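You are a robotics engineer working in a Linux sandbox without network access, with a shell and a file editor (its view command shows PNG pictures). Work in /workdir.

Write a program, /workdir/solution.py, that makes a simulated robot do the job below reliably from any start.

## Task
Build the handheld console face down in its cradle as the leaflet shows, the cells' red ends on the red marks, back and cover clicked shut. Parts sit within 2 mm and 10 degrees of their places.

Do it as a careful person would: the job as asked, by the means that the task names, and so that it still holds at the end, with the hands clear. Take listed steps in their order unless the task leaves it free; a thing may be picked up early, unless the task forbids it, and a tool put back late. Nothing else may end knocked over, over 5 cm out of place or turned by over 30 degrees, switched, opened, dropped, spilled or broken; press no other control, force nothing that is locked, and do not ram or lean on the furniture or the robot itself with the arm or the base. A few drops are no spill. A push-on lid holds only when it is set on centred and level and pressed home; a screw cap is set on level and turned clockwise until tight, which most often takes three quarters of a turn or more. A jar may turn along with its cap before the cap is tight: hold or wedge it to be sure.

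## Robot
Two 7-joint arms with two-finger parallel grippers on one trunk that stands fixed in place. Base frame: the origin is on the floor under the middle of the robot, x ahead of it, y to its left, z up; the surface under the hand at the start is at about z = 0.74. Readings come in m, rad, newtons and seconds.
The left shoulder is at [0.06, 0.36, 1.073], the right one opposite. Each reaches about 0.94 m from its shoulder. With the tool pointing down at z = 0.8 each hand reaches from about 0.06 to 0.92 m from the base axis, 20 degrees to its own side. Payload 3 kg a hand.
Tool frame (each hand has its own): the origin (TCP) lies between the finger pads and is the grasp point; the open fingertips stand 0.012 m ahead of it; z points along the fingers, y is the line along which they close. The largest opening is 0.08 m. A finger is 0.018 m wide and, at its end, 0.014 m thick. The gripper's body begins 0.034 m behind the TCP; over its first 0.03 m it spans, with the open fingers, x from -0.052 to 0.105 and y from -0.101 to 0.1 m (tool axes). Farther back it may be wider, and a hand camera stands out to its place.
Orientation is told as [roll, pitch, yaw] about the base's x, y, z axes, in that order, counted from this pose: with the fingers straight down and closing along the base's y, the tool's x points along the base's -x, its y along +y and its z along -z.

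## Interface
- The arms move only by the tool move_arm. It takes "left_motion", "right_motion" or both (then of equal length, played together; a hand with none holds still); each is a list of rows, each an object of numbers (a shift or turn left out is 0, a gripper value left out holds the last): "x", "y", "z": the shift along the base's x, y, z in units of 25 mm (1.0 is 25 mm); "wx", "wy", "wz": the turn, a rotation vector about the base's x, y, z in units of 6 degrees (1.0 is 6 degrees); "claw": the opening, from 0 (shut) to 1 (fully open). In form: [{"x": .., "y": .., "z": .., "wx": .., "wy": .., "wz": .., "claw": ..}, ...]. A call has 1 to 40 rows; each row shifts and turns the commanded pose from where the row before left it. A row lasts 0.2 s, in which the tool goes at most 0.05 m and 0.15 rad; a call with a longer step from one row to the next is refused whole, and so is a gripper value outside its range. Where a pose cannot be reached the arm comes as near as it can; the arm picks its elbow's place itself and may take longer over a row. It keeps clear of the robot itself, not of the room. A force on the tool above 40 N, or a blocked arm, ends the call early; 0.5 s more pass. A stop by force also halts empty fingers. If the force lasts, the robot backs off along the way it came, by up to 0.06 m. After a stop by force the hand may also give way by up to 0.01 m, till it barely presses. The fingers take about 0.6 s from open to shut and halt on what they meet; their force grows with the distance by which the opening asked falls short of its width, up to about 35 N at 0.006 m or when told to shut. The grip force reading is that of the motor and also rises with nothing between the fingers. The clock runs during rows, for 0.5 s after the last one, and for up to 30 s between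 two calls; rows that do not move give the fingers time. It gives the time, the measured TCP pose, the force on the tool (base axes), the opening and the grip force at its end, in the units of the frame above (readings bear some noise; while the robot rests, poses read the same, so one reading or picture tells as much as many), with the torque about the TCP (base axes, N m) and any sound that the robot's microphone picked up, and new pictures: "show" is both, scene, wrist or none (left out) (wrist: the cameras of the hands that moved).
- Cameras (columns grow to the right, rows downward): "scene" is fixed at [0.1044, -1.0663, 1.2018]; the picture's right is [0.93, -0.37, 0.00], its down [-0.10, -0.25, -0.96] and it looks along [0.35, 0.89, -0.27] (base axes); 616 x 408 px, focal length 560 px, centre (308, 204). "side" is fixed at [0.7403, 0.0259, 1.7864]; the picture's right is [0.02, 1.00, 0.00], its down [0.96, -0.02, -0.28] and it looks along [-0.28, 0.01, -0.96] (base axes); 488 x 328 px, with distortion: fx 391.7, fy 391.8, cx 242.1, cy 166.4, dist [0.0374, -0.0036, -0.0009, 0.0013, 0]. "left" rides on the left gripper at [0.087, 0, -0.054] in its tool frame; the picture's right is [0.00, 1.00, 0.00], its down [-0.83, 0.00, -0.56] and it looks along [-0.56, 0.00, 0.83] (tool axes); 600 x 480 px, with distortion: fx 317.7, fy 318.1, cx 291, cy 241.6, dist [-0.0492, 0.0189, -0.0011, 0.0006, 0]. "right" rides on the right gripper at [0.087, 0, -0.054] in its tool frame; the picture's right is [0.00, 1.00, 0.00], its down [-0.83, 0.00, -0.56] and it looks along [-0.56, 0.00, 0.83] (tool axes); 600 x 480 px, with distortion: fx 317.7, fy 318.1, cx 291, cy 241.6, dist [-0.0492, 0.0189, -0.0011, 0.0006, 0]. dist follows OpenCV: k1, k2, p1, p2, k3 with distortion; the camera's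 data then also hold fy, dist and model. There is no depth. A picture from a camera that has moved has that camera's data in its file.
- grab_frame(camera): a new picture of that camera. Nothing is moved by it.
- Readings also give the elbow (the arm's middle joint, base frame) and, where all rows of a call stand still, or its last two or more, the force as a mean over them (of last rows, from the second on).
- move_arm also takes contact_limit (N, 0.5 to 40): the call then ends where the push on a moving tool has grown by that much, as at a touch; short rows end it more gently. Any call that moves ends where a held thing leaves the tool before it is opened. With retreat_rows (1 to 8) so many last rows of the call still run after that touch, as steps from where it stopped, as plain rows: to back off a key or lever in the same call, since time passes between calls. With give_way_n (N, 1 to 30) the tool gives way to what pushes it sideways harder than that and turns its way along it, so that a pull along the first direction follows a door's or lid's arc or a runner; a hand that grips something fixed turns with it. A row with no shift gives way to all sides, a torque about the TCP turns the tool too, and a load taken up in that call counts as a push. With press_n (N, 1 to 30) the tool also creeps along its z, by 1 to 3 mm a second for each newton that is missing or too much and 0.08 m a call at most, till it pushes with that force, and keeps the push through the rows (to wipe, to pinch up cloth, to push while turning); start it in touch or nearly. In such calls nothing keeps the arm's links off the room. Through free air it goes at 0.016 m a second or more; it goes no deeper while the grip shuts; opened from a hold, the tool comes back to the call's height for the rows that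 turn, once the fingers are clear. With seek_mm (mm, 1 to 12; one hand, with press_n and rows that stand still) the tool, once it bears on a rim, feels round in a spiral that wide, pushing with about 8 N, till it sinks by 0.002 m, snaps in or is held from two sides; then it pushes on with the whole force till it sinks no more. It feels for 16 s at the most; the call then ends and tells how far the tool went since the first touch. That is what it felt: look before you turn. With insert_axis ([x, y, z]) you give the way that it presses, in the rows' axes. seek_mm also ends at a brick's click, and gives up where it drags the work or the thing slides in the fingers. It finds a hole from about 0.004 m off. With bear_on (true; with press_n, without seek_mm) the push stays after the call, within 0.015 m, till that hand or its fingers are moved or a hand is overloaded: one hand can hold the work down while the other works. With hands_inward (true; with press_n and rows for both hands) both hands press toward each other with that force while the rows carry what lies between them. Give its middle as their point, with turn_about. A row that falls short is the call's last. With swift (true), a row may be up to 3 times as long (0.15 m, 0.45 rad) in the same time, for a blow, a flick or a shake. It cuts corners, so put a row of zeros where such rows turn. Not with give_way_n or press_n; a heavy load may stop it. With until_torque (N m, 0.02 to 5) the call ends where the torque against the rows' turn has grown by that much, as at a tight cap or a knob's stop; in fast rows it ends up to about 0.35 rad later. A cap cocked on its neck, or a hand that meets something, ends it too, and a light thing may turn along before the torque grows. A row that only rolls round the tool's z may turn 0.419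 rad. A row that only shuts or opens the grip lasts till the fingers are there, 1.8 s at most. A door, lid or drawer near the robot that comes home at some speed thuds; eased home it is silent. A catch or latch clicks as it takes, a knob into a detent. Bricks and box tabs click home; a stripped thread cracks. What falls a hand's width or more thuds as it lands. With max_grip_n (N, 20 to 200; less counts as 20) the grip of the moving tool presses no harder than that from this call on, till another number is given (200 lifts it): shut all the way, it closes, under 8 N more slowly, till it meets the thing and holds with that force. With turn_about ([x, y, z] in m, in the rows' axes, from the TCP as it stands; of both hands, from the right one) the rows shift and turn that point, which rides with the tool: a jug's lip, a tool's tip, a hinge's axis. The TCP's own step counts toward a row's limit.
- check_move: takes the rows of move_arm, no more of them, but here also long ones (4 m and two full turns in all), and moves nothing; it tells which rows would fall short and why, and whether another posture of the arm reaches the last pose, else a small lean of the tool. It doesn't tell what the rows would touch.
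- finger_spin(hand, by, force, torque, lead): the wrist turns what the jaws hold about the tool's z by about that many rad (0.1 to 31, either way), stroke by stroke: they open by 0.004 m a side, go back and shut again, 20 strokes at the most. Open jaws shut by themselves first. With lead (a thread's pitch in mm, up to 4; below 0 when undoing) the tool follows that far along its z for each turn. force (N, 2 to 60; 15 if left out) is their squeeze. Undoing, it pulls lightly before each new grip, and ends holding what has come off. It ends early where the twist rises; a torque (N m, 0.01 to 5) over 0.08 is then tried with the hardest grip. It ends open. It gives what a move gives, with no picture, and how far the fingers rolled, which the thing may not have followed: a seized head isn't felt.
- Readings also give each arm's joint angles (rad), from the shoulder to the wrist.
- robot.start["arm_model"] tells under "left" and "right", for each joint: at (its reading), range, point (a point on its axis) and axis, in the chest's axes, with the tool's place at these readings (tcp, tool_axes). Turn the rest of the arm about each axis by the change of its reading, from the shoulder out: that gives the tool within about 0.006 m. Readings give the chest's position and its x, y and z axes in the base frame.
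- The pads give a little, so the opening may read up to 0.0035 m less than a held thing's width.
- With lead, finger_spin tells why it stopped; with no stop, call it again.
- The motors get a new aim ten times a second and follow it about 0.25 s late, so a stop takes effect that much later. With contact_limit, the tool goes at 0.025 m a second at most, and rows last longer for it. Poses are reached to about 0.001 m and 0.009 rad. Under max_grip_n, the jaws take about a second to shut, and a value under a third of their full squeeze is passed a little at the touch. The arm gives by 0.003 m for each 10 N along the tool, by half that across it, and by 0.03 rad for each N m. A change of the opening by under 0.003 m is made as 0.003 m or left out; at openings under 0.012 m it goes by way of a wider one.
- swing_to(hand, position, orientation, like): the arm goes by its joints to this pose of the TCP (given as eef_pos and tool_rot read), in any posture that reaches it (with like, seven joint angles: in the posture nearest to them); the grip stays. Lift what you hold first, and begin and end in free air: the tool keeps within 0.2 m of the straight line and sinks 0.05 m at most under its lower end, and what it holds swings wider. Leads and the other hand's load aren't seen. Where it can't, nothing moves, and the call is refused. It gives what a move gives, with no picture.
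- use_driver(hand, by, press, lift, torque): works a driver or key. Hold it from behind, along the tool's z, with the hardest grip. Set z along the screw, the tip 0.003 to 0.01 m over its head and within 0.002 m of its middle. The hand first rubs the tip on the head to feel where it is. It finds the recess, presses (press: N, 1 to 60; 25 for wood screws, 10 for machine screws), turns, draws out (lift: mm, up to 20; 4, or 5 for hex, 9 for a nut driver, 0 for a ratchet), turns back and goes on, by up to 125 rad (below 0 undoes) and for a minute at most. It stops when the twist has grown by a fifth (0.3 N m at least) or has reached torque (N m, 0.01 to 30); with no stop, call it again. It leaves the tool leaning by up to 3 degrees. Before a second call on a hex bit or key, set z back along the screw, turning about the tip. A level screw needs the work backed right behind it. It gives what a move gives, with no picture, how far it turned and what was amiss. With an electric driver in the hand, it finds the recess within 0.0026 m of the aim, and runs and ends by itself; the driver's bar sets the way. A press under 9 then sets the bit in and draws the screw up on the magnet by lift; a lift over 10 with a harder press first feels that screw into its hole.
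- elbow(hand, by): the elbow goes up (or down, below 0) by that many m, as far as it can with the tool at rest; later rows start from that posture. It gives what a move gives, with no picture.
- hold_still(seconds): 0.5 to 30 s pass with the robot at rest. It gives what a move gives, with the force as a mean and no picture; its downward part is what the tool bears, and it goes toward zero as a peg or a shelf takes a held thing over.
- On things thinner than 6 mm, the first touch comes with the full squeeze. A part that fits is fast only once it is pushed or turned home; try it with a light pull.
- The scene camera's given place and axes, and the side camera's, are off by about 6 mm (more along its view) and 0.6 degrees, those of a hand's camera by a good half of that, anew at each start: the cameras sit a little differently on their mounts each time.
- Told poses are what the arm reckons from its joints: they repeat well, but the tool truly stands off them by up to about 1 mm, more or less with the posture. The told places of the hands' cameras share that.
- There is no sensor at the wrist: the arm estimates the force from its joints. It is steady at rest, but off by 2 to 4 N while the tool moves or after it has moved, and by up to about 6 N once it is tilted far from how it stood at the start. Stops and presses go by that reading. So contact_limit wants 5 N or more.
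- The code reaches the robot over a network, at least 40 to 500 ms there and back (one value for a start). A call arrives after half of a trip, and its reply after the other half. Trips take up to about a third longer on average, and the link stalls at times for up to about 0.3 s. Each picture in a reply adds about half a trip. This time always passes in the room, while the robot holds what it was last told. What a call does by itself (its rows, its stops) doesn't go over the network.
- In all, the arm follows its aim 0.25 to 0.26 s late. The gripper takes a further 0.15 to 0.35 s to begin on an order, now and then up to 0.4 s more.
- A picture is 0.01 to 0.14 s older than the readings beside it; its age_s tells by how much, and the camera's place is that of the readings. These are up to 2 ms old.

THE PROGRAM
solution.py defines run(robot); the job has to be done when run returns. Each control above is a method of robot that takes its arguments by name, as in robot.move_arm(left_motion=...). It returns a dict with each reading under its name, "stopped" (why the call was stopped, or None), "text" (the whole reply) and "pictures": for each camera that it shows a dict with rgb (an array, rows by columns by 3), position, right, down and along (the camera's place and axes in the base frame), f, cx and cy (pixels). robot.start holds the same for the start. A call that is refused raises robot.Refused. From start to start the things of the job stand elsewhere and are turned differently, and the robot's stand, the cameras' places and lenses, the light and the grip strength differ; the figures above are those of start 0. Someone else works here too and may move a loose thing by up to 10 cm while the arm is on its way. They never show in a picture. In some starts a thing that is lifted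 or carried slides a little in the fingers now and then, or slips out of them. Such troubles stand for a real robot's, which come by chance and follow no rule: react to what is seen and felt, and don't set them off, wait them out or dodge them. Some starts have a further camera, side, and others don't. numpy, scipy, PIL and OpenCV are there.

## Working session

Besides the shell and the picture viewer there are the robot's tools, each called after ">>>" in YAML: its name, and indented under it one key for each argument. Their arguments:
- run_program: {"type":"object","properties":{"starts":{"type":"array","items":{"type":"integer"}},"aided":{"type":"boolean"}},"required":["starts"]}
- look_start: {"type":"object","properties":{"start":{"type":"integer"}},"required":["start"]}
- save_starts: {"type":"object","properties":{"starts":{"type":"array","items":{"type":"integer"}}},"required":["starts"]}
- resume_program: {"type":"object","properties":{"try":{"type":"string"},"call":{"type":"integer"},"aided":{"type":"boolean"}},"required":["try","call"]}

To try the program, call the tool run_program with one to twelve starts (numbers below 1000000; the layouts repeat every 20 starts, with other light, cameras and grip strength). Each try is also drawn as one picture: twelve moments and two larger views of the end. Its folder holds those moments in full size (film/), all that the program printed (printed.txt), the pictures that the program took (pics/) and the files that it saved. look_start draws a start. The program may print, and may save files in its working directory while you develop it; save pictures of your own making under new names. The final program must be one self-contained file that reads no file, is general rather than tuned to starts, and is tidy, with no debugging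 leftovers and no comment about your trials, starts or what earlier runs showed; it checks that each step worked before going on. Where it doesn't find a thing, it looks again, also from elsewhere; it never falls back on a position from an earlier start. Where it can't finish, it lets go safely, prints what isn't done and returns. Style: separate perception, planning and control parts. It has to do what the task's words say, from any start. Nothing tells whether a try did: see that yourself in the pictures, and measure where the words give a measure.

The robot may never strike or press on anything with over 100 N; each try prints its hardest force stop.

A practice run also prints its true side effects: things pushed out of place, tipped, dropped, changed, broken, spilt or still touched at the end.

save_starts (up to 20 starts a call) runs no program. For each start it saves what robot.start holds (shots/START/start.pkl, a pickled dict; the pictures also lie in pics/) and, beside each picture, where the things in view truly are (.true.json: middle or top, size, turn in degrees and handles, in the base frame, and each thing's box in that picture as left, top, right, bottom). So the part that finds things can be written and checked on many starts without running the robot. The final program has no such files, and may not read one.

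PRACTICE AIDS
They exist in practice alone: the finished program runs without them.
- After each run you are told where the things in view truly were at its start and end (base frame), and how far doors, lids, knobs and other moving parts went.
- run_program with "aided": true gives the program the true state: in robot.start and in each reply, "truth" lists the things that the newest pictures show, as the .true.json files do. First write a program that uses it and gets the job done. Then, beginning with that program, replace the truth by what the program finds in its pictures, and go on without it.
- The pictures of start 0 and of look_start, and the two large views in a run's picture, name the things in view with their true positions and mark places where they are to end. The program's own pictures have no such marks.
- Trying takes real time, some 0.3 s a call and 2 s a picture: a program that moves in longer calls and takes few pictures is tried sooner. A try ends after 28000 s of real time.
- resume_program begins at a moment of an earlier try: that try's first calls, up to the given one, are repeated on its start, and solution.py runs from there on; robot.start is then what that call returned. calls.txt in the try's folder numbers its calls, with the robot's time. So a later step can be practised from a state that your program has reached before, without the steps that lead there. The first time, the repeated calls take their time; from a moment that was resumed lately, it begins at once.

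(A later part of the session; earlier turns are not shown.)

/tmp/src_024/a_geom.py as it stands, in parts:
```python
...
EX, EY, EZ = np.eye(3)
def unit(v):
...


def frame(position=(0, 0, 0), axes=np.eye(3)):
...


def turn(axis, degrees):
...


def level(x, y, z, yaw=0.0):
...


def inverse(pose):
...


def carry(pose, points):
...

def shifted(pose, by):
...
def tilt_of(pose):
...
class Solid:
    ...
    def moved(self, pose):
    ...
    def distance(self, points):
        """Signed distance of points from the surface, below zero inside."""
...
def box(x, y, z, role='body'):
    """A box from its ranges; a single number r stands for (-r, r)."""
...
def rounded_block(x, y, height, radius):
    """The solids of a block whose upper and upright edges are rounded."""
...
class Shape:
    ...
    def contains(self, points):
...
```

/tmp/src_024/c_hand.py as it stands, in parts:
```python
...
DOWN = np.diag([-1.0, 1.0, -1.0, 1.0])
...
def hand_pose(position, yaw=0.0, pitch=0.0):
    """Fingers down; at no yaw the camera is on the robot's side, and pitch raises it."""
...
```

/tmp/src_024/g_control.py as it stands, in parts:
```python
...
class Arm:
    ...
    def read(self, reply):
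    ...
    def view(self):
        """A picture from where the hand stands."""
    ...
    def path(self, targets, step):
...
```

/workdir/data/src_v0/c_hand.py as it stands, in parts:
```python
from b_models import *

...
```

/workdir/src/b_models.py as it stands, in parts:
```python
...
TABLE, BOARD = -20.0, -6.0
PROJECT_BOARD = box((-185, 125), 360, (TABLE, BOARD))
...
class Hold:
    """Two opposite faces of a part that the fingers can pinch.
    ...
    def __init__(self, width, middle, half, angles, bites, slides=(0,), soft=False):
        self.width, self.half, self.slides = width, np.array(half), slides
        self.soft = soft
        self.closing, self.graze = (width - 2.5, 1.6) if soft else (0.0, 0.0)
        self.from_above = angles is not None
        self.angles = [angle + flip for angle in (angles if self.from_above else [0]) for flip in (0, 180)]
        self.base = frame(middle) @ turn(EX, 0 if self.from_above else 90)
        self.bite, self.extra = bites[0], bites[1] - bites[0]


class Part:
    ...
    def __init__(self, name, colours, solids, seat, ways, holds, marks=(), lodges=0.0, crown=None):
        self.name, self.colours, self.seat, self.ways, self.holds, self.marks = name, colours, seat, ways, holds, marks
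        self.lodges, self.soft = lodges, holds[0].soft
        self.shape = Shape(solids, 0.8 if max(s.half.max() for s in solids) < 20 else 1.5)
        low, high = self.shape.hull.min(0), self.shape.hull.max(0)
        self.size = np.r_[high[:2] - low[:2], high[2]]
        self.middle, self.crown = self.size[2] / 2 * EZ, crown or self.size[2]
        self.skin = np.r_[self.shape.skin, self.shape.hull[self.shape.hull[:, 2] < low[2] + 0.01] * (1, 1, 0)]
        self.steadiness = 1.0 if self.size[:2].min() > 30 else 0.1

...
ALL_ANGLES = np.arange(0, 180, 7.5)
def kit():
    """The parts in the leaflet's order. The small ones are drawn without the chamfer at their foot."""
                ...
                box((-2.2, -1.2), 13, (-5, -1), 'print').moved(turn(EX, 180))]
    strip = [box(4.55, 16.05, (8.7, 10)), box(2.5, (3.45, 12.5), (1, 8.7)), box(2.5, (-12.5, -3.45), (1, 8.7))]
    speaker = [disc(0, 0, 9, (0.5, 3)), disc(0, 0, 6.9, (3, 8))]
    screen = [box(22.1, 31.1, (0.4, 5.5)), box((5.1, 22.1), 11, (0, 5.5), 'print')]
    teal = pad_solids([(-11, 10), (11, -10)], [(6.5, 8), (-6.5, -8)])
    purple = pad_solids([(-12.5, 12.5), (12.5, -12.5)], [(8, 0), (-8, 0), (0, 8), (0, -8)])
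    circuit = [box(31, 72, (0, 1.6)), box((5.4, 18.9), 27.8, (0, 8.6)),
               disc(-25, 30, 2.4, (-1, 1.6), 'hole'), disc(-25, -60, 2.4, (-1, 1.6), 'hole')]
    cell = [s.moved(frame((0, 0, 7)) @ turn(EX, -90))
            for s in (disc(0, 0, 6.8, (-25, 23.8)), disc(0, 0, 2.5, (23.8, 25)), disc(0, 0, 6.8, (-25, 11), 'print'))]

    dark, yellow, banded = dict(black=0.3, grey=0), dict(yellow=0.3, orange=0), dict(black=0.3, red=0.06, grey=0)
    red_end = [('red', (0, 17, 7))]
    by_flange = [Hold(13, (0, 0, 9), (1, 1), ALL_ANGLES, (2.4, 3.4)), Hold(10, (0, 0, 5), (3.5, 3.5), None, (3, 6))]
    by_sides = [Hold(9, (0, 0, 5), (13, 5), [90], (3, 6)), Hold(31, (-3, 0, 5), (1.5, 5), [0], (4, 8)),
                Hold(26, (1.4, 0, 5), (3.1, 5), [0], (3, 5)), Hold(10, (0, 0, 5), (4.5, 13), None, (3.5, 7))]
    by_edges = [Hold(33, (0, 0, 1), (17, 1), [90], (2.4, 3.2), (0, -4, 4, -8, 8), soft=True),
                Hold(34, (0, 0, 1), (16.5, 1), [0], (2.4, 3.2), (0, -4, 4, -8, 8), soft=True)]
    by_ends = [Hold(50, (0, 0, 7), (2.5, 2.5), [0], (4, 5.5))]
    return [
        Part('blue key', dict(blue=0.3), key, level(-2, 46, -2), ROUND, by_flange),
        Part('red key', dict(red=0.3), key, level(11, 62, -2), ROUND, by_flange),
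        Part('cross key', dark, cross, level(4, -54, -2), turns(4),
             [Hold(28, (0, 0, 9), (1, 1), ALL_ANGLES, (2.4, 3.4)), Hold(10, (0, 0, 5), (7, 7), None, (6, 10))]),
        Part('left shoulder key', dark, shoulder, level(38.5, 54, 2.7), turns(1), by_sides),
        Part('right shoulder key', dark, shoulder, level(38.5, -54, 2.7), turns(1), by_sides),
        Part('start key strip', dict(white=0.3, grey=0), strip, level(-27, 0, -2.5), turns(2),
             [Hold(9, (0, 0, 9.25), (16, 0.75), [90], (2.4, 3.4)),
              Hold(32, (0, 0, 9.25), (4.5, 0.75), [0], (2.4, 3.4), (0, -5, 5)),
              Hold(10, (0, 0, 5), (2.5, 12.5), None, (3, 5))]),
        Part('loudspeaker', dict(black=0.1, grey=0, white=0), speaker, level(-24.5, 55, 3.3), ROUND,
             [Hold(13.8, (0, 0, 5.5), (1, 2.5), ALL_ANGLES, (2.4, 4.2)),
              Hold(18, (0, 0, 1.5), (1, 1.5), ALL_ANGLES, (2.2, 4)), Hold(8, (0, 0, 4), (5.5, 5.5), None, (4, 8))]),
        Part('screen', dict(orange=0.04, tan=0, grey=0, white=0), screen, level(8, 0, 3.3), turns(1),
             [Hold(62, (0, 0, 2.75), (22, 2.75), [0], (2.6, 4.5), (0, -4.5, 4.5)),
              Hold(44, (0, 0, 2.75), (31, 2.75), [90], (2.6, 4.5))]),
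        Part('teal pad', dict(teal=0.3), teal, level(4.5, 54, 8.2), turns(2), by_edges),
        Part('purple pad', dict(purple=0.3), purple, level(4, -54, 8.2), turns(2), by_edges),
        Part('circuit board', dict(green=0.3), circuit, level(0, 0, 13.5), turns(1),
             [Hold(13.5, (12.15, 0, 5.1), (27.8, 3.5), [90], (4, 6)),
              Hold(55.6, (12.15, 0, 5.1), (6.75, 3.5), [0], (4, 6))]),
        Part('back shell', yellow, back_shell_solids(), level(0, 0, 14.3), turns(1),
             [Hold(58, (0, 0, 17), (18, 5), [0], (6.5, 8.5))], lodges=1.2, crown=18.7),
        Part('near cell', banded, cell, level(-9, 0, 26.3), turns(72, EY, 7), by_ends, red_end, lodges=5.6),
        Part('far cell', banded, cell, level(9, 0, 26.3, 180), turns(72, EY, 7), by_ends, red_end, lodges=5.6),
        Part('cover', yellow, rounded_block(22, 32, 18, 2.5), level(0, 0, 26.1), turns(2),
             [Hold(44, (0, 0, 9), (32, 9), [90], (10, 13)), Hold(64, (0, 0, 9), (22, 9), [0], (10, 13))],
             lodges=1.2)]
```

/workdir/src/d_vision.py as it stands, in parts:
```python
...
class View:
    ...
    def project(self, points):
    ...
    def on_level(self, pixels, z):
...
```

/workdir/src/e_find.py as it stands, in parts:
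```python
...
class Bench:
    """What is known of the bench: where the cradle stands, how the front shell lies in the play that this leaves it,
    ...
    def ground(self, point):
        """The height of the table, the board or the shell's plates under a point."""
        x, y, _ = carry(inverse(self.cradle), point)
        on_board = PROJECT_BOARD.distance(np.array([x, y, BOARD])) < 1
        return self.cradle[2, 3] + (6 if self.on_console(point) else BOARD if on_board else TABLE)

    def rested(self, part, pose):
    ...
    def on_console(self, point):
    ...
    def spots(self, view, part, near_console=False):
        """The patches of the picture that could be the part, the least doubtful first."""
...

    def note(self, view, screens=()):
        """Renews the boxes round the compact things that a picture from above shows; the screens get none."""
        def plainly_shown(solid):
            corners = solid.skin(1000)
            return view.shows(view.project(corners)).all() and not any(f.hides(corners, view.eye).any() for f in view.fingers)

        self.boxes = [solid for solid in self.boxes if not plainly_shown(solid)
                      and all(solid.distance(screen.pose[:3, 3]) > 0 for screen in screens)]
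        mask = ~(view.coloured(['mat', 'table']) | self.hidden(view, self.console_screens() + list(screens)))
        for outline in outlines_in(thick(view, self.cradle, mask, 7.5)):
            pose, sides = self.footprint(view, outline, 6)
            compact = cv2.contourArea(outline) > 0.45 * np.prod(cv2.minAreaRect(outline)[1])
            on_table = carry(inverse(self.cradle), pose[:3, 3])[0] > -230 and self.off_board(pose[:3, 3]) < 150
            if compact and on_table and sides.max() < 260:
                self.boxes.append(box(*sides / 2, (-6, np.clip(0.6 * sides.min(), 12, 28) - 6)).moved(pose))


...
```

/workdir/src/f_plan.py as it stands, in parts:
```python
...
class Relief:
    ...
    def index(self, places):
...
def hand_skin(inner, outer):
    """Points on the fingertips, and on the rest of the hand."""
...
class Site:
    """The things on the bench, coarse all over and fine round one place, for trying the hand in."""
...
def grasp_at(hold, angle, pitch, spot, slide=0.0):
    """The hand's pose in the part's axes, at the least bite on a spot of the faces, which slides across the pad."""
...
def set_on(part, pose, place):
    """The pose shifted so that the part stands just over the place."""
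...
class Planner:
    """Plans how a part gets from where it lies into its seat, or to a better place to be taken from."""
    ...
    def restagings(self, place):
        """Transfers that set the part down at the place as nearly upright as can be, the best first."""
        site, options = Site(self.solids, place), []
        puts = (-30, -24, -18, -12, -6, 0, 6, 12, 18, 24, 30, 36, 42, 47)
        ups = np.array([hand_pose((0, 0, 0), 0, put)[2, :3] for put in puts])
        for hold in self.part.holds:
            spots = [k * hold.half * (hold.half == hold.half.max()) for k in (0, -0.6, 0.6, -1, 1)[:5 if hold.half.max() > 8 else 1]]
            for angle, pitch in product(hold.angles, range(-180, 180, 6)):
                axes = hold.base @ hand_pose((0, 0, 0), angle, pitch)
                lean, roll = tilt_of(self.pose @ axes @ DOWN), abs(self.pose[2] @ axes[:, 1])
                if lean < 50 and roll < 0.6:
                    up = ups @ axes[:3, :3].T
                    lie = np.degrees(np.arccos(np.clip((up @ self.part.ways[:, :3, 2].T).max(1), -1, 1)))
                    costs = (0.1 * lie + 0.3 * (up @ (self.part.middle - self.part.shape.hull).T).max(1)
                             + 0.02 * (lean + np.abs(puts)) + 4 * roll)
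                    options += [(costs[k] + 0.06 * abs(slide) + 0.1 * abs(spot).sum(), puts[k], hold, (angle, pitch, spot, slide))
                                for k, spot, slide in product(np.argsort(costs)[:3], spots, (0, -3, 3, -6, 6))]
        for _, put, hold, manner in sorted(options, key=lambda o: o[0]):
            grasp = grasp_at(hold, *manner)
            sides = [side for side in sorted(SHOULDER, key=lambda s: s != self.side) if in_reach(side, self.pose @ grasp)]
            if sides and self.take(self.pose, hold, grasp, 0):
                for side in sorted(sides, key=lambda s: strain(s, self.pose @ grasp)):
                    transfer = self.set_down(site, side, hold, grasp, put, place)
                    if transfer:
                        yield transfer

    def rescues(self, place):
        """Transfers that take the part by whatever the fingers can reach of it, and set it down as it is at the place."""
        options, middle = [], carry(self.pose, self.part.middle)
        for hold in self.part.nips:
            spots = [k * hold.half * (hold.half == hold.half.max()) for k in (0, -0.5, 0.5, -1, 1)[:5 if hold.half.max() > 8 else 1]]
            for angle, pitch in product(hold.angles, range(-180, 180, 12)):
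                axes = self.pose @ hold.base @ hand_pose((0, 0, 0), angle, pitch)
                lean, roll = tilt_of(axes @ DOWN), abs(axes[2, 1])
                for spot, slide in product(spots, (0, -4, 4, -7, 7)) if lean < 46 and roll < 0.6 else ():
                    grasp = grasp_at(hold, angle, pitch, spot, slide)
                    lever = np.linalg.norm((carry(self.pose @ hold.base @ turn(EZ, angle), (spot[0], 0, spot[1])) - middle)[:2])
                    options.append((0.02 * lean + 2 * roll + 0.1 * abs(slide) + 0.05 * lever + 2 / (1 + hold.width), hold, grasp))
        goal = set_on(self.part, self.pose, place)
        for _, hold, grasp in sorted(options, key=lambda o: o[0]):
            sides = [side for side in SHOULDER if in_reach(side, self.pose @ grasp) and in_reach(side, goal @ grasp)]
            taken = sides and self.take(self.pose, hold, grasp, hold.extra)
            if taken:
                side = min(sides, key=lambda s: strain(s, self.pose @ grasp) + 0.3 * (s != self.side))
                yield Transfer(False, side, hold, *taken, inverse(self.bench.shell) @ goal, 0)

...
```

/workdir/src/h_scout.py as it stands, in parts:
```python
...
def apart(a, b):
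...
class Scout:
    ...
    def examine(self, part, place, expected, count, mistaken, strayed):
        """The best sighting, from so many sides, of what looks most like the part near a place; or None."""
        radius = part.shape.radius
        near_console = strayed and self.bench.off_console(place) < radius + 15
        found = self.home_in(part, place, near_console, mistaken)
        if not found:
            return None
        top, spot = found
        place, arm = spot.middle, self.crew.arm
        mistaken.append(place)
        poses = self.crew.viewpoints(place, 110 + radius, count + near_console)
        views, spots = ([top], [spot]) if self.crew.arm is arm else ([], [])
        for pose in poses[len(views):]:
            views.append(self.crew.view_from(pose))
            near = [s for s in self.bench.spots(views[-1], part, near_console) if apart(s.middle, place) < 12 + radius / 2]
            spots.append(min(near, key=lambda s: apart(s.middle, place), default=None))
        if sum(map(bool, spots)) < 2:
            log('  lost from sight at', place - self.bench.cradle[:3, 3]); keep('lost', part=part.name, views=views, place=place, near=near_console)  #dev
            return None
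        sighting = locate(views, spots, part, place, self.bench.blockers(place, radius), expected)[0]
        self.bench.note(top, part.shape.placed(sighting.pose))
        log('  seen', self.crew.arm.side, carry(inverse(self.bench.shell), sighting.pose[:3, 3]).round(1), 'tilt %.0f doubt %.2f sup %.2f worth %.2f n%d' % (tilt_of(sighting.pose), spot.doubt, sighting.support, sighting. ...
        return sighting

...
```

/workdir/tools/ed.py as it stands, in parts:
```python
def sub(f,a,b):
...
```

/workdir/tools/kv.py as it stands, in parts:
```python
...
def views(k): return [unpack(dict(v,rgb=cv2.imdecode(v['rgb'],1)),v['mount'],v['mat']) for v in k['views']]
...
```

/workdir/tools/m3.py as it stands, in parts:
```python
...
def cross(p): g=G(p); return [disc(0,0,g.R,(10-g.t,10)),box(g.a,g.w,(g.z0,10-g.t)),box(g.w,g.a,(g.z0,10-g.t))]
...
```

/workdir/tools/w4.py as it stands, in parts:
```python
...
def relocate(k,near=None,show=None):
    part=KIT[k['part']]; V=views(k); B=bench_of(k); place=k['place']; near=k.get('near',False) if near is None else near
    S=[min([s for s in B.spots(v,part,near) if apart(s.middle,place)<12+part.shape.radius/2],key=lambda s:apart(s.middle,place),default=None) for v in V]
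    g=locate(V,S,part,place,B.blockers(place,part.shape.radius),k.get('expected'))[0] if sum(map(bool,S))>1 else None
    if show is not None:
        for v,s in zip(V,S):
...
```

View /workdir/view/kv.png

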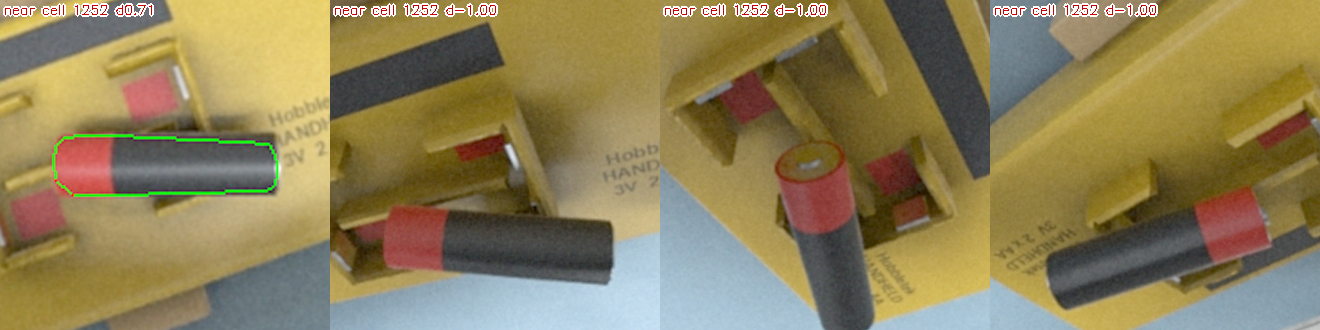

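```bash
cd /workdir; cp -r src /tmp/src_025; cat tools/ed.py; cat tools/lib.py | head -30; cat > /tmp/e1.py <<'E'
import sys; sys.path.insert(0,'/workdir/tools')
from ed import sub
sub('b_models',"""    by_flange = [Hold(13, (0, 0, 9), (1, 1), ALL_ANGLES, (2.4, 3.4)), Hold(10, (0, 0, 5), (3.5, 3.5), None, (3, 6))]
""","""    by_flange = [Hold(13, (0, 0, 9), (1, 1), ALL_ANGLES, (2.4, 3.4)), Hold(10, (0, 0, 5), (3.5, 3.5), None, (3, 6)),
                 Hold(8.8, (0, 0, 4.35), (1, 3.85), ALL_ANGLES, (2.6, 5))]
""")
sub('b_models',"""Hold(10, (0, 0, 5), (7, 7), None, (6, 10))]),""","""Hold(10, (0, 0, 5), (7, 7), None, (6, 10)),
              Hold(22.6, (0, 0, 4.6), (3.85, 3.4), [0, 90], (3, 6))]),""")
sub('b_models',"""Hold(10, (0, 0, 5), (2.5, 12.5), None, (3, 5))]),""","""Hold(10, (0, 0, 5), (2.5, 12.5), None, (3, 5)), Hold(25, (0, 0, 4.85), (2.5, 3.85), [0], (3, 6))]),""")
sub('b_models',"""    cell = [s.moved""","""    cover = rounded_block(22, 32, 18, 2.5) + [box(19.5, 29.5, (-5, 0), 'print').moved(turn(EX, 180))]
    cell = [s.moved""")
sub('b_models',"yellow, rounded_block(22, 32, 18, 2.5), level","yellow, cover, level")
old=open('/workdir/src/f_plan.py').read()
a=old.index("        site, options = Site(self.solids, place), []\n        puts ="); b=old.index("        for _, put, hold, manner in sorted(options")
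new='''        site, options, hull = Site(self.solids, place), [], self.part.shape.hull
        puts = np.arange(-54, 61, 6)
        ups = np.array([hand_pose((0, 0, 0), 0, put)[2, :3] for put in puts])
        tips, rest = hand_skin(0, 0)
        depths = np.maximum((-tips @ ups.T).max(0) - 2, (-rest @ ups.T).max(0) + 2.5)
        for hold, (angle, pitch) in ((h, way) for h in self.part.holds for way in product(h.angles, range(-180, 180, 6))):
            axes = hold.base @ hand_pose((0, 0, 0), angle, pitch)
            lean, roll = tilt_of(self.pose @ axes @ DOWN), abs(self.pose[2] @ axes[:, 1])
            if lean < 56 and roll < 0.6:
                up = ups @ axes[:3, :3].T
                lies = np.degrees(np.arccos(np.clip((up @ self.part.ways[:, :3, 2].T).max(1), -1, 1)))
                floor = (up @ hull.T).min(1)
                costs = 0.1 * lies + 5 * (up @ self.part.middle - floor) / self.part.shape.radius + 0.02 * (lean + abs(puts)) + 4 * roll
                for spot, slide in product(hold.spots, (0, -3, 3, -6, 6)):
                    grasp = grasp_at(hold, angle, pitch, spot, slide)
                    extra = 0.06 * abs(slide) + 1.7 * abs(spot).sum() / self.part.shape.radius
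                    clear = [k for k in np.argsort(costs) if up[k] @ grasp[:3, 3] - floor[k] > depths[k]]
                    options += [(costs[k] + extra, puts[k], hold, grasp) for k in clear[:3]]
'''
sub('f_plan',old[a:b],new)
sub('f_plan',"""        for _, put, hold, manner in sorted(options, key=lambda o: o[0]):
            grasp = grasp_at(hold, *manner)
""","""        for _, put, hold, grasp in sorted(options, key=lambda o: o[0]):
""")
sub('f_plan',"""            spots = [k * hold.half * (hold.half == hold.half.max()) for k in (0, -0.5, 0.5, -1, 1)[:5 if hold.half.max() > 8 else 1]]
""","")
sub('f_plan',"in product(spots, (0, -4, 4, -7, 7))","in product(hold.spots, (0, -4, 4, -7, 7))")
sub('b_models',"""        self.bite, self.extra = bites[0], bites[1] - bites[0]
""","""        self.bite, self.extra = bites[0], bites[1] - bites[0]
        self.spots = [k * self.half * (self.half == max(half)) for k in (0, -0.55, 0.55, -1, 1)[:5 if max(half) > 8 else 1]]
""")
E
python3 /tmp/e1.py
cat > tools/w8.py <<'E'
# offline turn-over test with a toppling model: w8.py [parts]
from lib import *
def com(part):
    lo,hi=part.shape.hull.min(0),part.shape.hull.max(0); P=np.random.default_rng(0).uniform(lo,hi,(40000,3)); m=part.shape.contains(P)
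    if part.name=='cover': m&=~((abs(P[:,0])<19.5)&(abs(P[:,1])<29.5)&(P[:,2]<16))
    return P[m].mean(0)
def topple(part,pose,c):
    H=part.skin; H=H[ConvexHull(H).vertices]-c; R=pose[:3,:3].copy()
    for k in range(900):
        Q=H@R.T; v=Q[Q[:,2].argmin()]*(1,1,0)
        if np.linalg.norm(v)>1e-6: R=Rotation.from_rotvec(np.cross(EZ,-unit(v))*np.radians(0.5 if k<600 else 0.05)).as_matrix()@R
    return frame((0,0,0),R)
B=Bench(level(640,0,760))
for part in kit():
    if len(sys.argv)>1 and not any(p in part.name for p in sys.argv[1].split(',')): continue
    if part.name in('red key','right shoulder key','far cell','near cell','purple pad'): continue
    c=com(part); lies=[]
    for R in Rotation.random(25,random_state=1).as_matrix():
        p=topple(part,frame((0,0,0),R),c)
        if tilt_of(p)>3 and all(min(np.linalg.norm((p@w)[2,:3]-q[2,:3]) for w in part.ways)>0.2 for q in lies): lies.append(p)
    for p in lies:
        pose=set_on(part,p,np.array([530,150,754.])); pose=shifted(pose,-0.4*EZ); s='%s: %.0f'%(part.name,tilt_of(pose)); t=time.time()
        for k in range(5):
            P=Planner(B,part,pose,'left',[],2.5); tr=next(P.restagings(np.array([530,60,754.])),None)
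            if tr is None: s+=' NONE'; break
            goal=B.shell@tr.goal; s+=' [w%.0f %.0f>%.0f bite+%.1f d%.1f] %.0f'%(tr.hold.width,tilt_of(pose@tr.grasp@DOWN),tilt_of(goal@tr.grasp@DOWN),0,tr.drop,tilt_of(goal))
            pose=shifted(set_on(part,topple(part,goal,c),np.array([530,150,754.])),-0.4*EZ); s+='->%.0f'%tilt_of(pose)
            if tilt_of(pose)<3: break
        print(s,'%.0fs'%(time.time()-t),flush=True)
E
cd tools; export OMP_NUM_THREADS=1; (python3 w8.py blue,cross,shoulder,strip > /tmp/a.txt 2>&1 &); timeout 550 python3 w8.py loud,screen,teal,cover,circuit,back; sleep 5; cat /tmp/a.txt
```

```text
def sub(f,a,b):
    f='/workdir/'+(f if '/' in f else 'src/'+f+'.py'); t=open(f).read(); assert t.count(a)==1,(f,a,t.count(a)); open(f,'w').write(t.replace(a,b))
import sys,glob,pickle,time
sys.path.insert(0,'/workdir/src')
from dev_kit import *
ST=[6,18,21,22,23,27,28,29,31,32,33,34,35,37]
KINDS=('round key','cross key','shoulder key','start key strip','loudspeaker','screen module','rubber pad','circuit board','back shell','penlight cell','cell cover')
def load(s):
    D=pickle.load(open(sorted(glob.glob(f'/workdir/runs/*_start{s}/data.pkl'))[-1],'rb'))
    D['close']=[c for c in D['close'] if c['thing']['name'] in KINDS]
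    return D
KIND={'blue key':'round key','red key':'round key','cross key':'cross key','left shoulder key':'shoulder key','start key strip':'start key strip','loudspeaker':'loudspeaker','screen':'screen module','teal pad':'rubber pad','purple pad':'rubber pad','circuit board':'circuit board','back shell':'back shell','near cell':'penlight cell','cover':'cell cover'}
KIT={p.name:p for p in kit()}
def cal(): return pickle.load(open('/workdir/data/cal.pkl','rb'))
def spots_of(v,part,S,_=None): return Bench(S).spots(v,part)
def screens(S): return None
loudspeaker: 113 [w18 29>48 bite+0.0 d0.0] 36->0 1s
loudspeaker: 180 [w18 36>48 bite+0.0 d0.0] 96->113 [w18 47>30 bite+0.0 d0.0] 36->0 3s
screen: 180 [w62 48>36 bite+0.0 d0.0] 96->90 [w62 42>48 bite+0.0 d0.0] 0->0 1s
screen: 90 [w62 54>30 bite+0.0 d0.0] 6->0 0s
screen: 90 [w44 42>48 bite+0.0 d0.0] 0->0 0s
teal pad: 180 [w34 30>60 bite+0.0 d0.0] 90->90 [w34 54>30 bite+0.0 d1.4] 6->0 1s
teal pad: 88 [w33 52>30 bite+0.0 d1.3] 6->0 0s
circuit board: 169 NONE 2s
circuit board: 139 NONE 0s
back shell: 180 NONE 6s
back shell: 121 NONE 7s
back shell: 90 NONE 0s
cover: 180 [w64 54>42 bite+0.0 d0.0] 84->90 [w64 36>54 bite+0.0 d0.0] 0->0 1s
cover: 90 [w64 36>54 bite+0.0 d0.0] 0->0 0s
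cover: 90 [w44 42>48 bite+0.0 d0.0] 0->0 0s
blue key: 75 [w13 22>48 bite+0.0 d0.0] 6->0 1s
blue key: 180 [w9 30>48 bite+0.0 d0.0] 102->76 [w13 28>48 bite+0.0 d0.0] 0->0 3s
cross key: 180 [w23 30>54 bite+0.0 d0.0] 96->71 [w28 47>24 bite+0.0 d0.0] 0->0 3s
cross key: 71 [w28 47>24 bite+0.0 d0.0] 0->0 1s
cross key: 68 [w28 50>18 bite+0.0 d0.0] 0->0 0s
left shoulder key: 90 [w31 30>42 bite+0.0 d0.7] 18->0 0s
left shoulder key: 90 [w26 36>42 bite+0.0 d0.0] 12->0 0s
left shoulder key: 173 [w26 47>30 bite+0.0 d0.0] 96->90 [w26 48>30 bite+0.0 d0.0] 12->0 1s
start key strip: 77 [w32 47>30 bite+0.0 d0.0] 0->0 0s
start key strip: 180 [w25 30>48 bite+0.0 d0.2] 102->77 [w32 29>42 bite+0.0 d0.0] 6->0 1s
start key strip: 138 [w32 48>30 bite+0.0 d0.0] 60->77 [w32 29>42 bite+0.0 d0.0] 6->0 1s
start key strip: 28 [w32 28>0 bite+0.0 d0.0] 0->0 0s
start key strip: 68 [w9 50>18 bite+0.0 d0.0] 0->0 0s
```

```bash
cd /workdir; cat > /tmp/e2.py <<'E'
import sys; sys.path.insert(0,'/workdir/tools')
from ed import sub
sub('b_models',"1.0 if self.size[:2].min() > 30 else 0.1","1.0 if self.size[:2].min() > 3 * self.size[2] else 0.1")
sub('e_find','''        """The height of the table, the board or the shell's plates under a point."""
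        x, y, _ = carry(inverse(self.cradle), point)
        on_board = PROJECT_BOARD.distance(np.array([x, y, BOARD])) < 1
        return self.cradle[2, 3] + (6 if self.on_console(point) else BOARD if on_board else TABLE)
''','''        """The height of the table or the board under a point, or roughly that of the console."""
        x, y, _ = carry(inverse(self.cradle), point)
        on_board = PROJECT_BOARD.distance(np.array([x, y, BOARD])) < 1
        console = max([6] + [carry(part.seat, part.middle)[2] for part in self.seated])
        return self.cradle[2, 3] + (console if self.on_console(point) else BOARD if on_board else TABLE)
''')
sub('e_find','''    def note(self, view, screens=()):''','''    def spot_at(self, view, part, place, near_console):
        """The spot that shows the part at about this place, or None."""
        def miss(spot):
            return np.linalg.norm(view.on_level(view.project(spot.middle), place[2]) - place)

        return min((spot for spot in self.spots(view, part, near_console) if miss(spot) < 12 + part.shape.radius / 2),
                   key=miss, default=None)

    def note(self, view, screens=()):''')
sub('h_scout','''            near = [s for s in self.bench.spots(views[-1], part, near_console) if apart(s.middle, place) < 12 + radius / 2]
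            spots.append(min(near, key=lambda s: apart(s.middle, place), default=None))
''','''            spots.append(self.bench.spot_at(views[-1], part, place, near_console))
''')
sub('tools/w4.py',"""    S=[min([s for s in B.spots(v,part,near) if apart(s.middle,place)<12+part.shape.radius/2],key=lambda s:apart(s.middle,place),default=None) for v in V]
""","""    top=[s for s in B.spots(V[0],part,near) if apart(s.middle,place)<15+part.shape.radius/2]
    if top: place=min(top,key=lambda s:apart(s.middle,place)).middle
    S=[B.spot_at(v,part,place,near) for v in V]
""")
E
python3 /tmp/e2.py; cd tools; export OMP_NUM_THREADS=1; python3 w4.py 025_start47 cover 1440:1700; python3 w4.py 025_start45 cover 0:2400 | head -8; python3 w4.py 025_start45 cell 0:2400; python3 w4.py 025_start44 cell 1200:1900
```

```text
seen cover 1441 [np.float64(0.08), np.float64(0.23), np.float64(0.31)] ('sup 0.57 worth 2.74 tilt 0', np.float64(0.0), 'TRUE [-0.7 -0.2 -0.2] tilt 0') 2.1s
seen cover 1486 [np.float64(0.45), np.float64(0.74), np.float64(0.7), np.float64(0.74)] ('sup 0.71 worth 5.76 tilt 180', np.float64(44.6), 'TRUE [-0.5  0.  -0.8] tilt 180') 6.1s
seen cover 1541 [np.float64(0.58), np.float64(0.92), np.float64(0.87)] ('sup 0.73 worth 5.95 tilt 180', np.float64(0.1), 'TRUE [-1.2  0.7 -0.5] tilt 180') 3.2s
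seen cover 1594 [np.float64(0.13), np.float64(0.25), np.float64(0.3)] ('sup 0.65 worth 4.73 tilt 180', np.float64(44.6), 'TRUE [-0.9  0.9 -0.5] tilt 180') 2.5s
seen cover 1665 [np.float64(0.09), np.float64(0.28), np.float64(0.25)] ('sup 0.63 worth 4.61 tilt 180', np.float64(44.6), 'TRUE [-1.2  0.2 -0.6] tilt 180') 2.3s
seen cover 2101 [np.float64(0.16), np.float64(0.25), np.float64(0.3)] ('sup 0.52 worth 2.09 tilt 18', np.float64(0.0), 'TRUE [-0.2  0.2  0.8] tilt 18') 2.0s
seen cover 2148 [np.float64(0.12), np.float64(0.29), np.float64(0.19)] ('sup 0.61 worth 2.42 tilt 0', np.float64(0.0), 'TRUE [-0.1  0.5  0.5] tilt 0') 2.3s
seen cover 2195 [np.float64(0.4), np.float64(0.55), np.float64(0.67), np.float64(0.66)] ('sup 0.70 worth 5.58 tilt 180', np.float64(44.6), 'TRUE [0.4 0.6 0.4] tilt 180') 6.2s
seen cover 2245 [np.float64(0.5), np.float64(0.71), np.float64(0.75)] ('sup 0.74 worth 6.12 tilt 180', np.float64(44.6), 'TRUE [0.2 0.7 0.4] tilt 180') 3.1s
seen cover 2295 [np.float64(0.51), np.float64(0.78), np.float64(0.79)] ('sup 0.73 worth 5.91 tilt 180', np.float64(44.6), 'TRUE [-0.3  0.6 -0. ] tilt 180') 3.1s
seen cover 2348 [np.float64(0.51), np.float64(0.84), np.float64(0.79)] ('sup 0.73 worth 5.92 tilt 180', np.float64(44.6), 'TRUE [0.2 0.2 0.4] tilt 180') 3.1s
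seen near cell 1638 [np.float64(0.35), np.float64(0.52), np.float64(0.49)] ('sup 0.56 worth 3.24 tilt 0', np.float64(0.0), 'TRUE [-0.   0.5  0.3] tilt 8') 1.2s
lost near cell 1693 [np.float64(0.33), np.float64(1.18), np.float64(0.87), np.float64(1.28)] ('sup 0.54 worth 4.31 tilt 0', '', 'TRUE [ 0.2  0.2 -0.4] tilt 11') 3.3s
seen near cell 1714 [np.float64(0.32), np.float64(0.51), np.float64(0.52), np.float64(0.54)] ('sup 0.53 worth 3.80 tilt 0', np.float64(0.0), 'TRUE [-0.4  0.3 -0. ] tilt 8') 2.4s
seen far cell 1819 [np.float64(1.23), np.float64(1.22), np.float64(1.15)] ('sup 0.21 worth -1.90 tilt 22', np.float64(0.0), 'TRUE [  30.4 -471.1   48.1] tilt 11') 2.0s
seen far cell 1844 [np.float64(0.94), np.float64(0.84), np.float64(1.03)] ('sup 0.23 worth 0.75 tilt 0', np.float64(0.0), 'TRUE [-86.1 188.8  37.4] tilt 11') 2.6s
seen far cell 1898 [np.float64(0.3), np.float64(0.39), np.float64(0.33), np.float64(0.34), np.float64(0.2)] ('sup 0.57 worth 4.27 tilt 0', np.float64(0.0), 'TRUE [-0.   0.4  0.1] tilt 170') 1.8s
seen far cell 1957 [np.float64(0.2), np.float64(0.38), np.float64(0.62), np.float64(0.57)] ('sup 0.56 worth 4.44 tilt 0', np.float64(0.0), 'TRUE [ 0.4 -0.2  0.1] tilt 82') 2.8s
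seen far cell 2005 [np.float64(0.2), np.float64(0.29), np.float64(0.34)] ('sup 0.60 worth 4.31 tilt 0', np.float64(0.0), 'TRUE [1.  0.4 0.3] tilt 79') 1.1s
lost near cell 1252 [np.float64(0.55), np.float64(1.58), np.float64(0.85), np.float64(1.02)] ('sup 0.52 worth 3.37 tilt 6', '', 'TRUE [-0.4 -0.3 -0. ] tilt 15') 3.4s
seen near cell 1273 [np.float64(0.36), np.float64(0.56), np.float64(0.52), np.float64(0.57)] ('sup 0.56 worth 3.53 tilt 0', np.float64(0.0), 'TRUE [-0.5  0.4 -0.1] tilt 8') 2.5s
seen near cell 1335 [np.float64(0.33), np.float64(0.55), np.float64(0.56)] ('sup 0.53 worth 3.62 tilt 0', np.float64(0.0), 'TRUE [ 0.1 -0.1 -0.1] tilt 11') 2.3s
seen near cell 1398 [np.float64(0.33), np.float64(0.53), np.float64(0.55)] ('sup 0.53 worth 3.67 tilt 0', np.float64(0.0), 'TRUE [-0.5  0.1 -0.3] tilt 11') 1.2s
seen near cell 1466 [np.float64(0.39), np.float64(0.59), np.float64(0.54)] ('sup 0.49 worth 3.45 tilt 0', np.float64(0.0), 'TRUE [-0.5  0.8 -1. ] tilt 11') 1.2s
seen near cell 1528 [np.float64(0.26), np.float64(0.53), np.float64(0.31)] ('sup 0.31 worth 2.29 tilt 0', np.float64(0.0), 'TRUE [-0.4  0.7 -1.7] tilt 15') 2.7s
seen near cell 1560 [np.float64(0.26), np.float64(0.56), np.float64(0.3)] ('sup 0.30 worth 2.20 tilt 0', np.float64(0.0), 'TRUE [-0.6  0.6 -3.3] tilt 15') 2.6s
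seen near cell 1592 [np.float64(0.24), np.float64(0.52), np.float64(0.31)] ('sup 0.31 worth 2.31 tilt 0', np.float64(0.0), 'TRUE [-0.8  0.7 -3.3] tilt 15') 2.7s
seen near cell 1624 [np.float64(0.26), np.float64(0.53), np.float64(0.35)] ('sup 0.28 worth 2.14 tilt 0', np.float64(0.0), 'TRUE [-1.   0.4 -3.5] tilt 15') 2.6s
seen near cell 1672 [np.float64(0.24), np.float64(0.52), np.float64(0.26)] ('sup 0.32 worth 2.32 tilt 0', np.float64(0.0), 'TRUE [-0.9  0.3 -1.8] tilt 15') 2.7s
seen near cell 1704 [np.float64(0.23), np.float64(0.54), np.float64(0.31)] ('sup 0.31 worth 2.29 tilt 0', np.float64(0.0), 'TRUE [-1.2  0.4 -1.8] tilt 15') 2.6s
seen near cell 1737 [np.float64(0.25), np.float64(0.56), np.float64(0.3)] ('sup 0.44 worth 2.37 tilt 7', np.float64(0.0), 'TRUE [-1.7 -0.4 -1.9] tilt 15') 2.5s
seen near cell 1777 [np.float64(0.24), np.float64(0.53), np.float64(0.3)] ('sup 0.47 worth 2.56 tilt 8', np.float64(0.0), 'TRUE [-0.5  0.9 -1.1] tilt 15') 2.5s
seen near cell 1821 [np.float64(0.25), np.float64(0.52), np.float64(0.3)] ('sup 0.43 worth 2.30 tilt 7', np.float64(0.0), 'TRUE [-0.3 -0.2 -0.8] tilt 15') 2.5s
seen near cell 1864 [np.float64(0.27), np.float64(0.52), np.float64(0.29)] ('sup 0.32 worth 2.27 tilt 0', np.float64(0.0), 'TRUE [-0.1  0.3 -1. ] tilt 15') 2.6s
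```

View /workdir/view/kv.png

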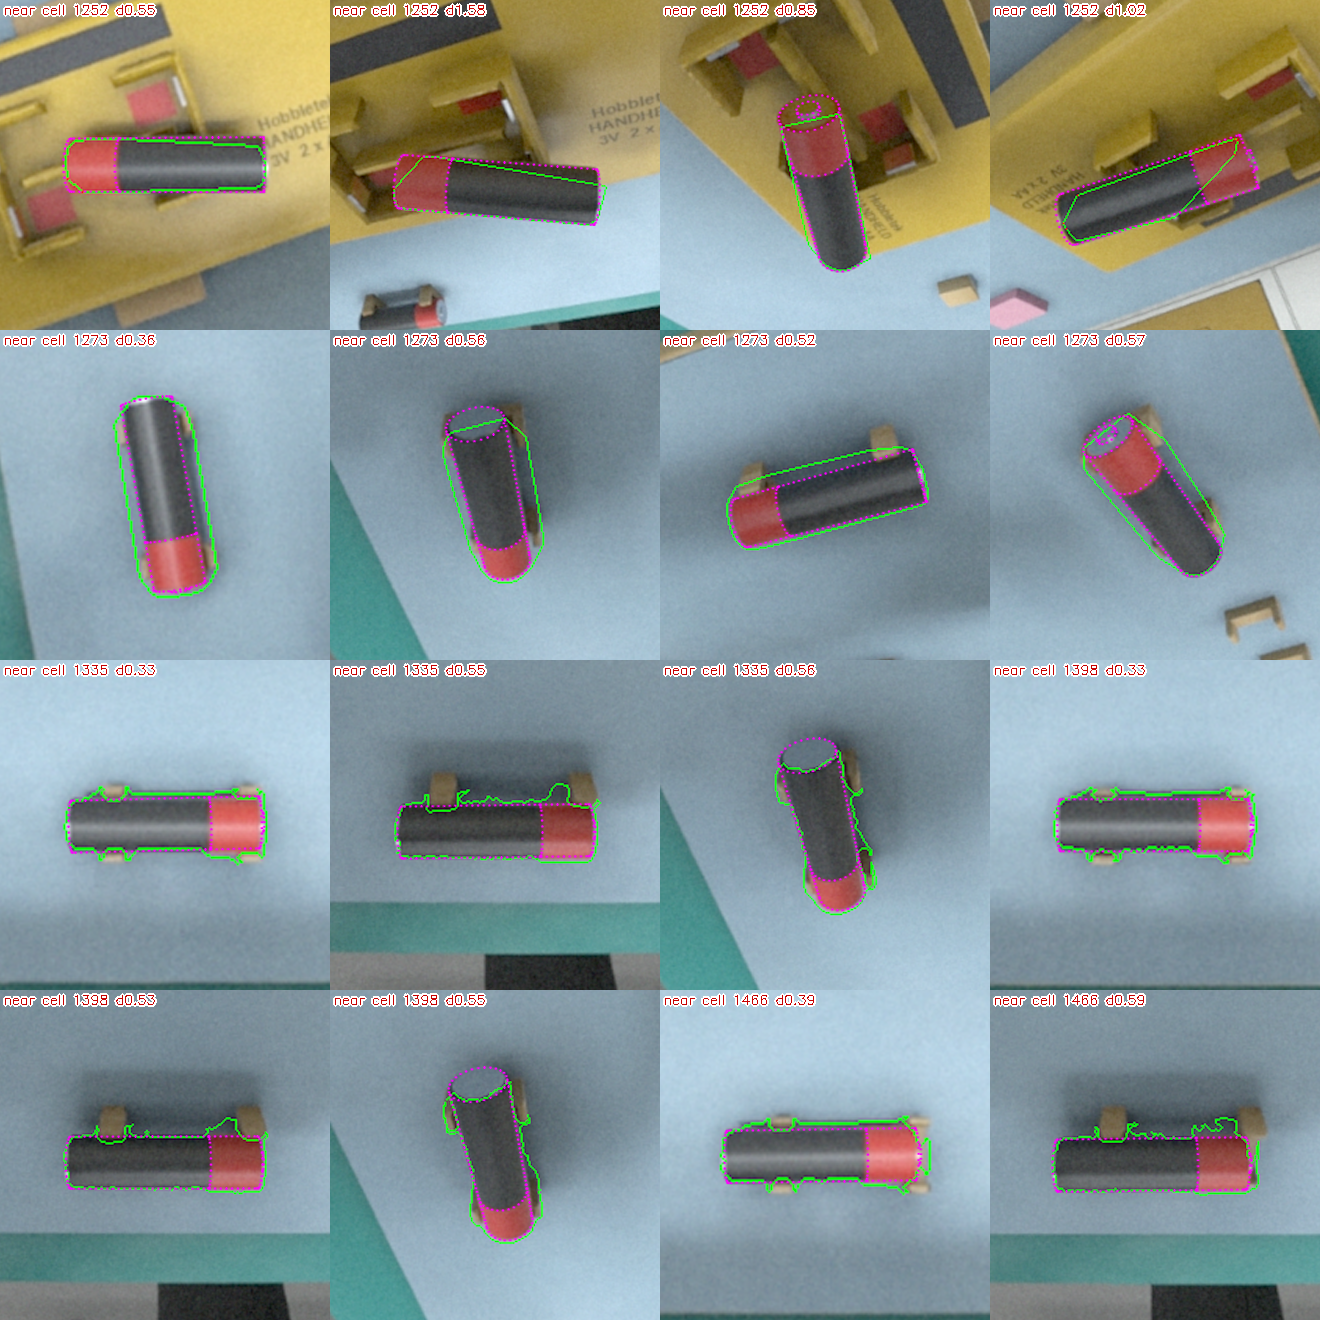

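```bash
cd /workdir; cat tools/w7.py; grep -n "seen\|plan\|SETB" runs/025_start41/log.txt | sed -n 5,16p; cd tools; export OMP_NUM_THREADS=1; python3 w4.py 025_start41 cross 330:470
```

```text
from w4 import *
from multiprocessing import Pool
D=pickle.load(open('/workdir/data/seen.pkl','rb'))
def one(i):
    k=D[i]; part=KIT[k['part']]; g,S=relocate(k,bench_of(k).off_console(k["place"])<part.shape.radius+15 and k.get("expected") is not None or bench_of(k).on_console(k["place"])); t=k['true'].get('tilt') or 0
    if not g: return i,None
    return i,(tilt_of(g.pose),t,g.support,g.worth,np.linalg.norm(carry(g.pose,part.middle)-1000*np.array(k['true']['centre'])))
I=[i for i,k in enumerate(D) if eval(sys.argv[1],dict(bench_of=bench_of,k=k,i=i,n=k['part'],t=k['true'].get('tilt') or 0))]
with Pool(2) as p: R=p.map(one,I)
for i,r in R:
    if r is None or abs(r[0]-r[1])>7 and 'cell' not in D[i]['part'] or r[2]+.1*r[3]<0.5 or r[4]>2.6: print(D[i]['run'],D[i]['part'],round(D[i]['t']),r and np.round(r,2))
print(len(R),np.mean([r for _,r in R if r],0))
37: 266.7   seen right [-175.2 -336.9   -6.8] tilt 0 doubt 0.07 sup 0.63 worth 3.35 n3 TRUE [-0.5 -0.2 -0. ] tilt 0
38: 266.7   plan SEAT right w 28 open 37 lean 0>0 yaw 87>75 drop 9.0 tcp [ 0.   0.  19.8]  
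45: 293.8   SETBACK dropped
46: 311.8   seen right [12.2 26.8 -2.4] tilt 11 doubt 0.59 sup 0.48 worth 1.57 n4 TRUE [ 0.3 -1.8  8. ] tilt 169
47: 311.8   SETBACK no grasp was found
48: 357.3   seen right [11.9 26.3 -2.8] tilt 8 doubt 1.01 sup 0.45 worth 1.29 n4 TRUE [ 0.5 -1.5  8.3] tilt 169
49: 357.3   SETBACK no grasp was found
50: 403.0   seen right [12.5 23.3 14.2] tilt 166 doubt 0.52 sup 0.42 worth 2.39 n4 TRUE [ 0.2 -0.3  1.2] tilt 169
51: 403.0   plan rescue right w 22.6 open 26.6 lean 16>16 yaw -152>-152 drop 0.0 tcp [ 2.9  0.  -9.3]  tight
57: 472.8   seen right [-149.7  -10.3    3.9] tilt 180 doubt 0.15 sup 0.47 worth 4.07 n3 TRUE [ 0.1 -0.3 -0.3] tilt 180
58: 472.8   plan rescue right w 28.0 open 37.0 lean 0>0 yaw 146>146 drop 0.0 tcp [-0.  -0.  -2.8]  tight
64: 533.7   seen right [-150.3  -10.6    3.9] tilt 180 doubt 0.14 sup 0.48 worth 4.33 n3 TRUE [-0.3 -0.  -0.3] tilt 180
seen cross key 357 [np.float64(1.01), np.float64(1.55), np.float64(0.51), np.float64(0.57)] ('sup 0.45 worth 1.29 tilt 8', np.float64(0.0), 'TRUE [ 0.5 -1.5  8.3] tilt 169') 7.8s
seen cross key 403 [np.float64(0.52), np.float64(0.49), np.float64(0.55), np.float64(1.0)] ('sup 0.42 worth 2.39 tilt 166', np.float64(0.0), 'TRUE [ 0.2 -0.3  1.2] tilt 169') 9.2s
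```

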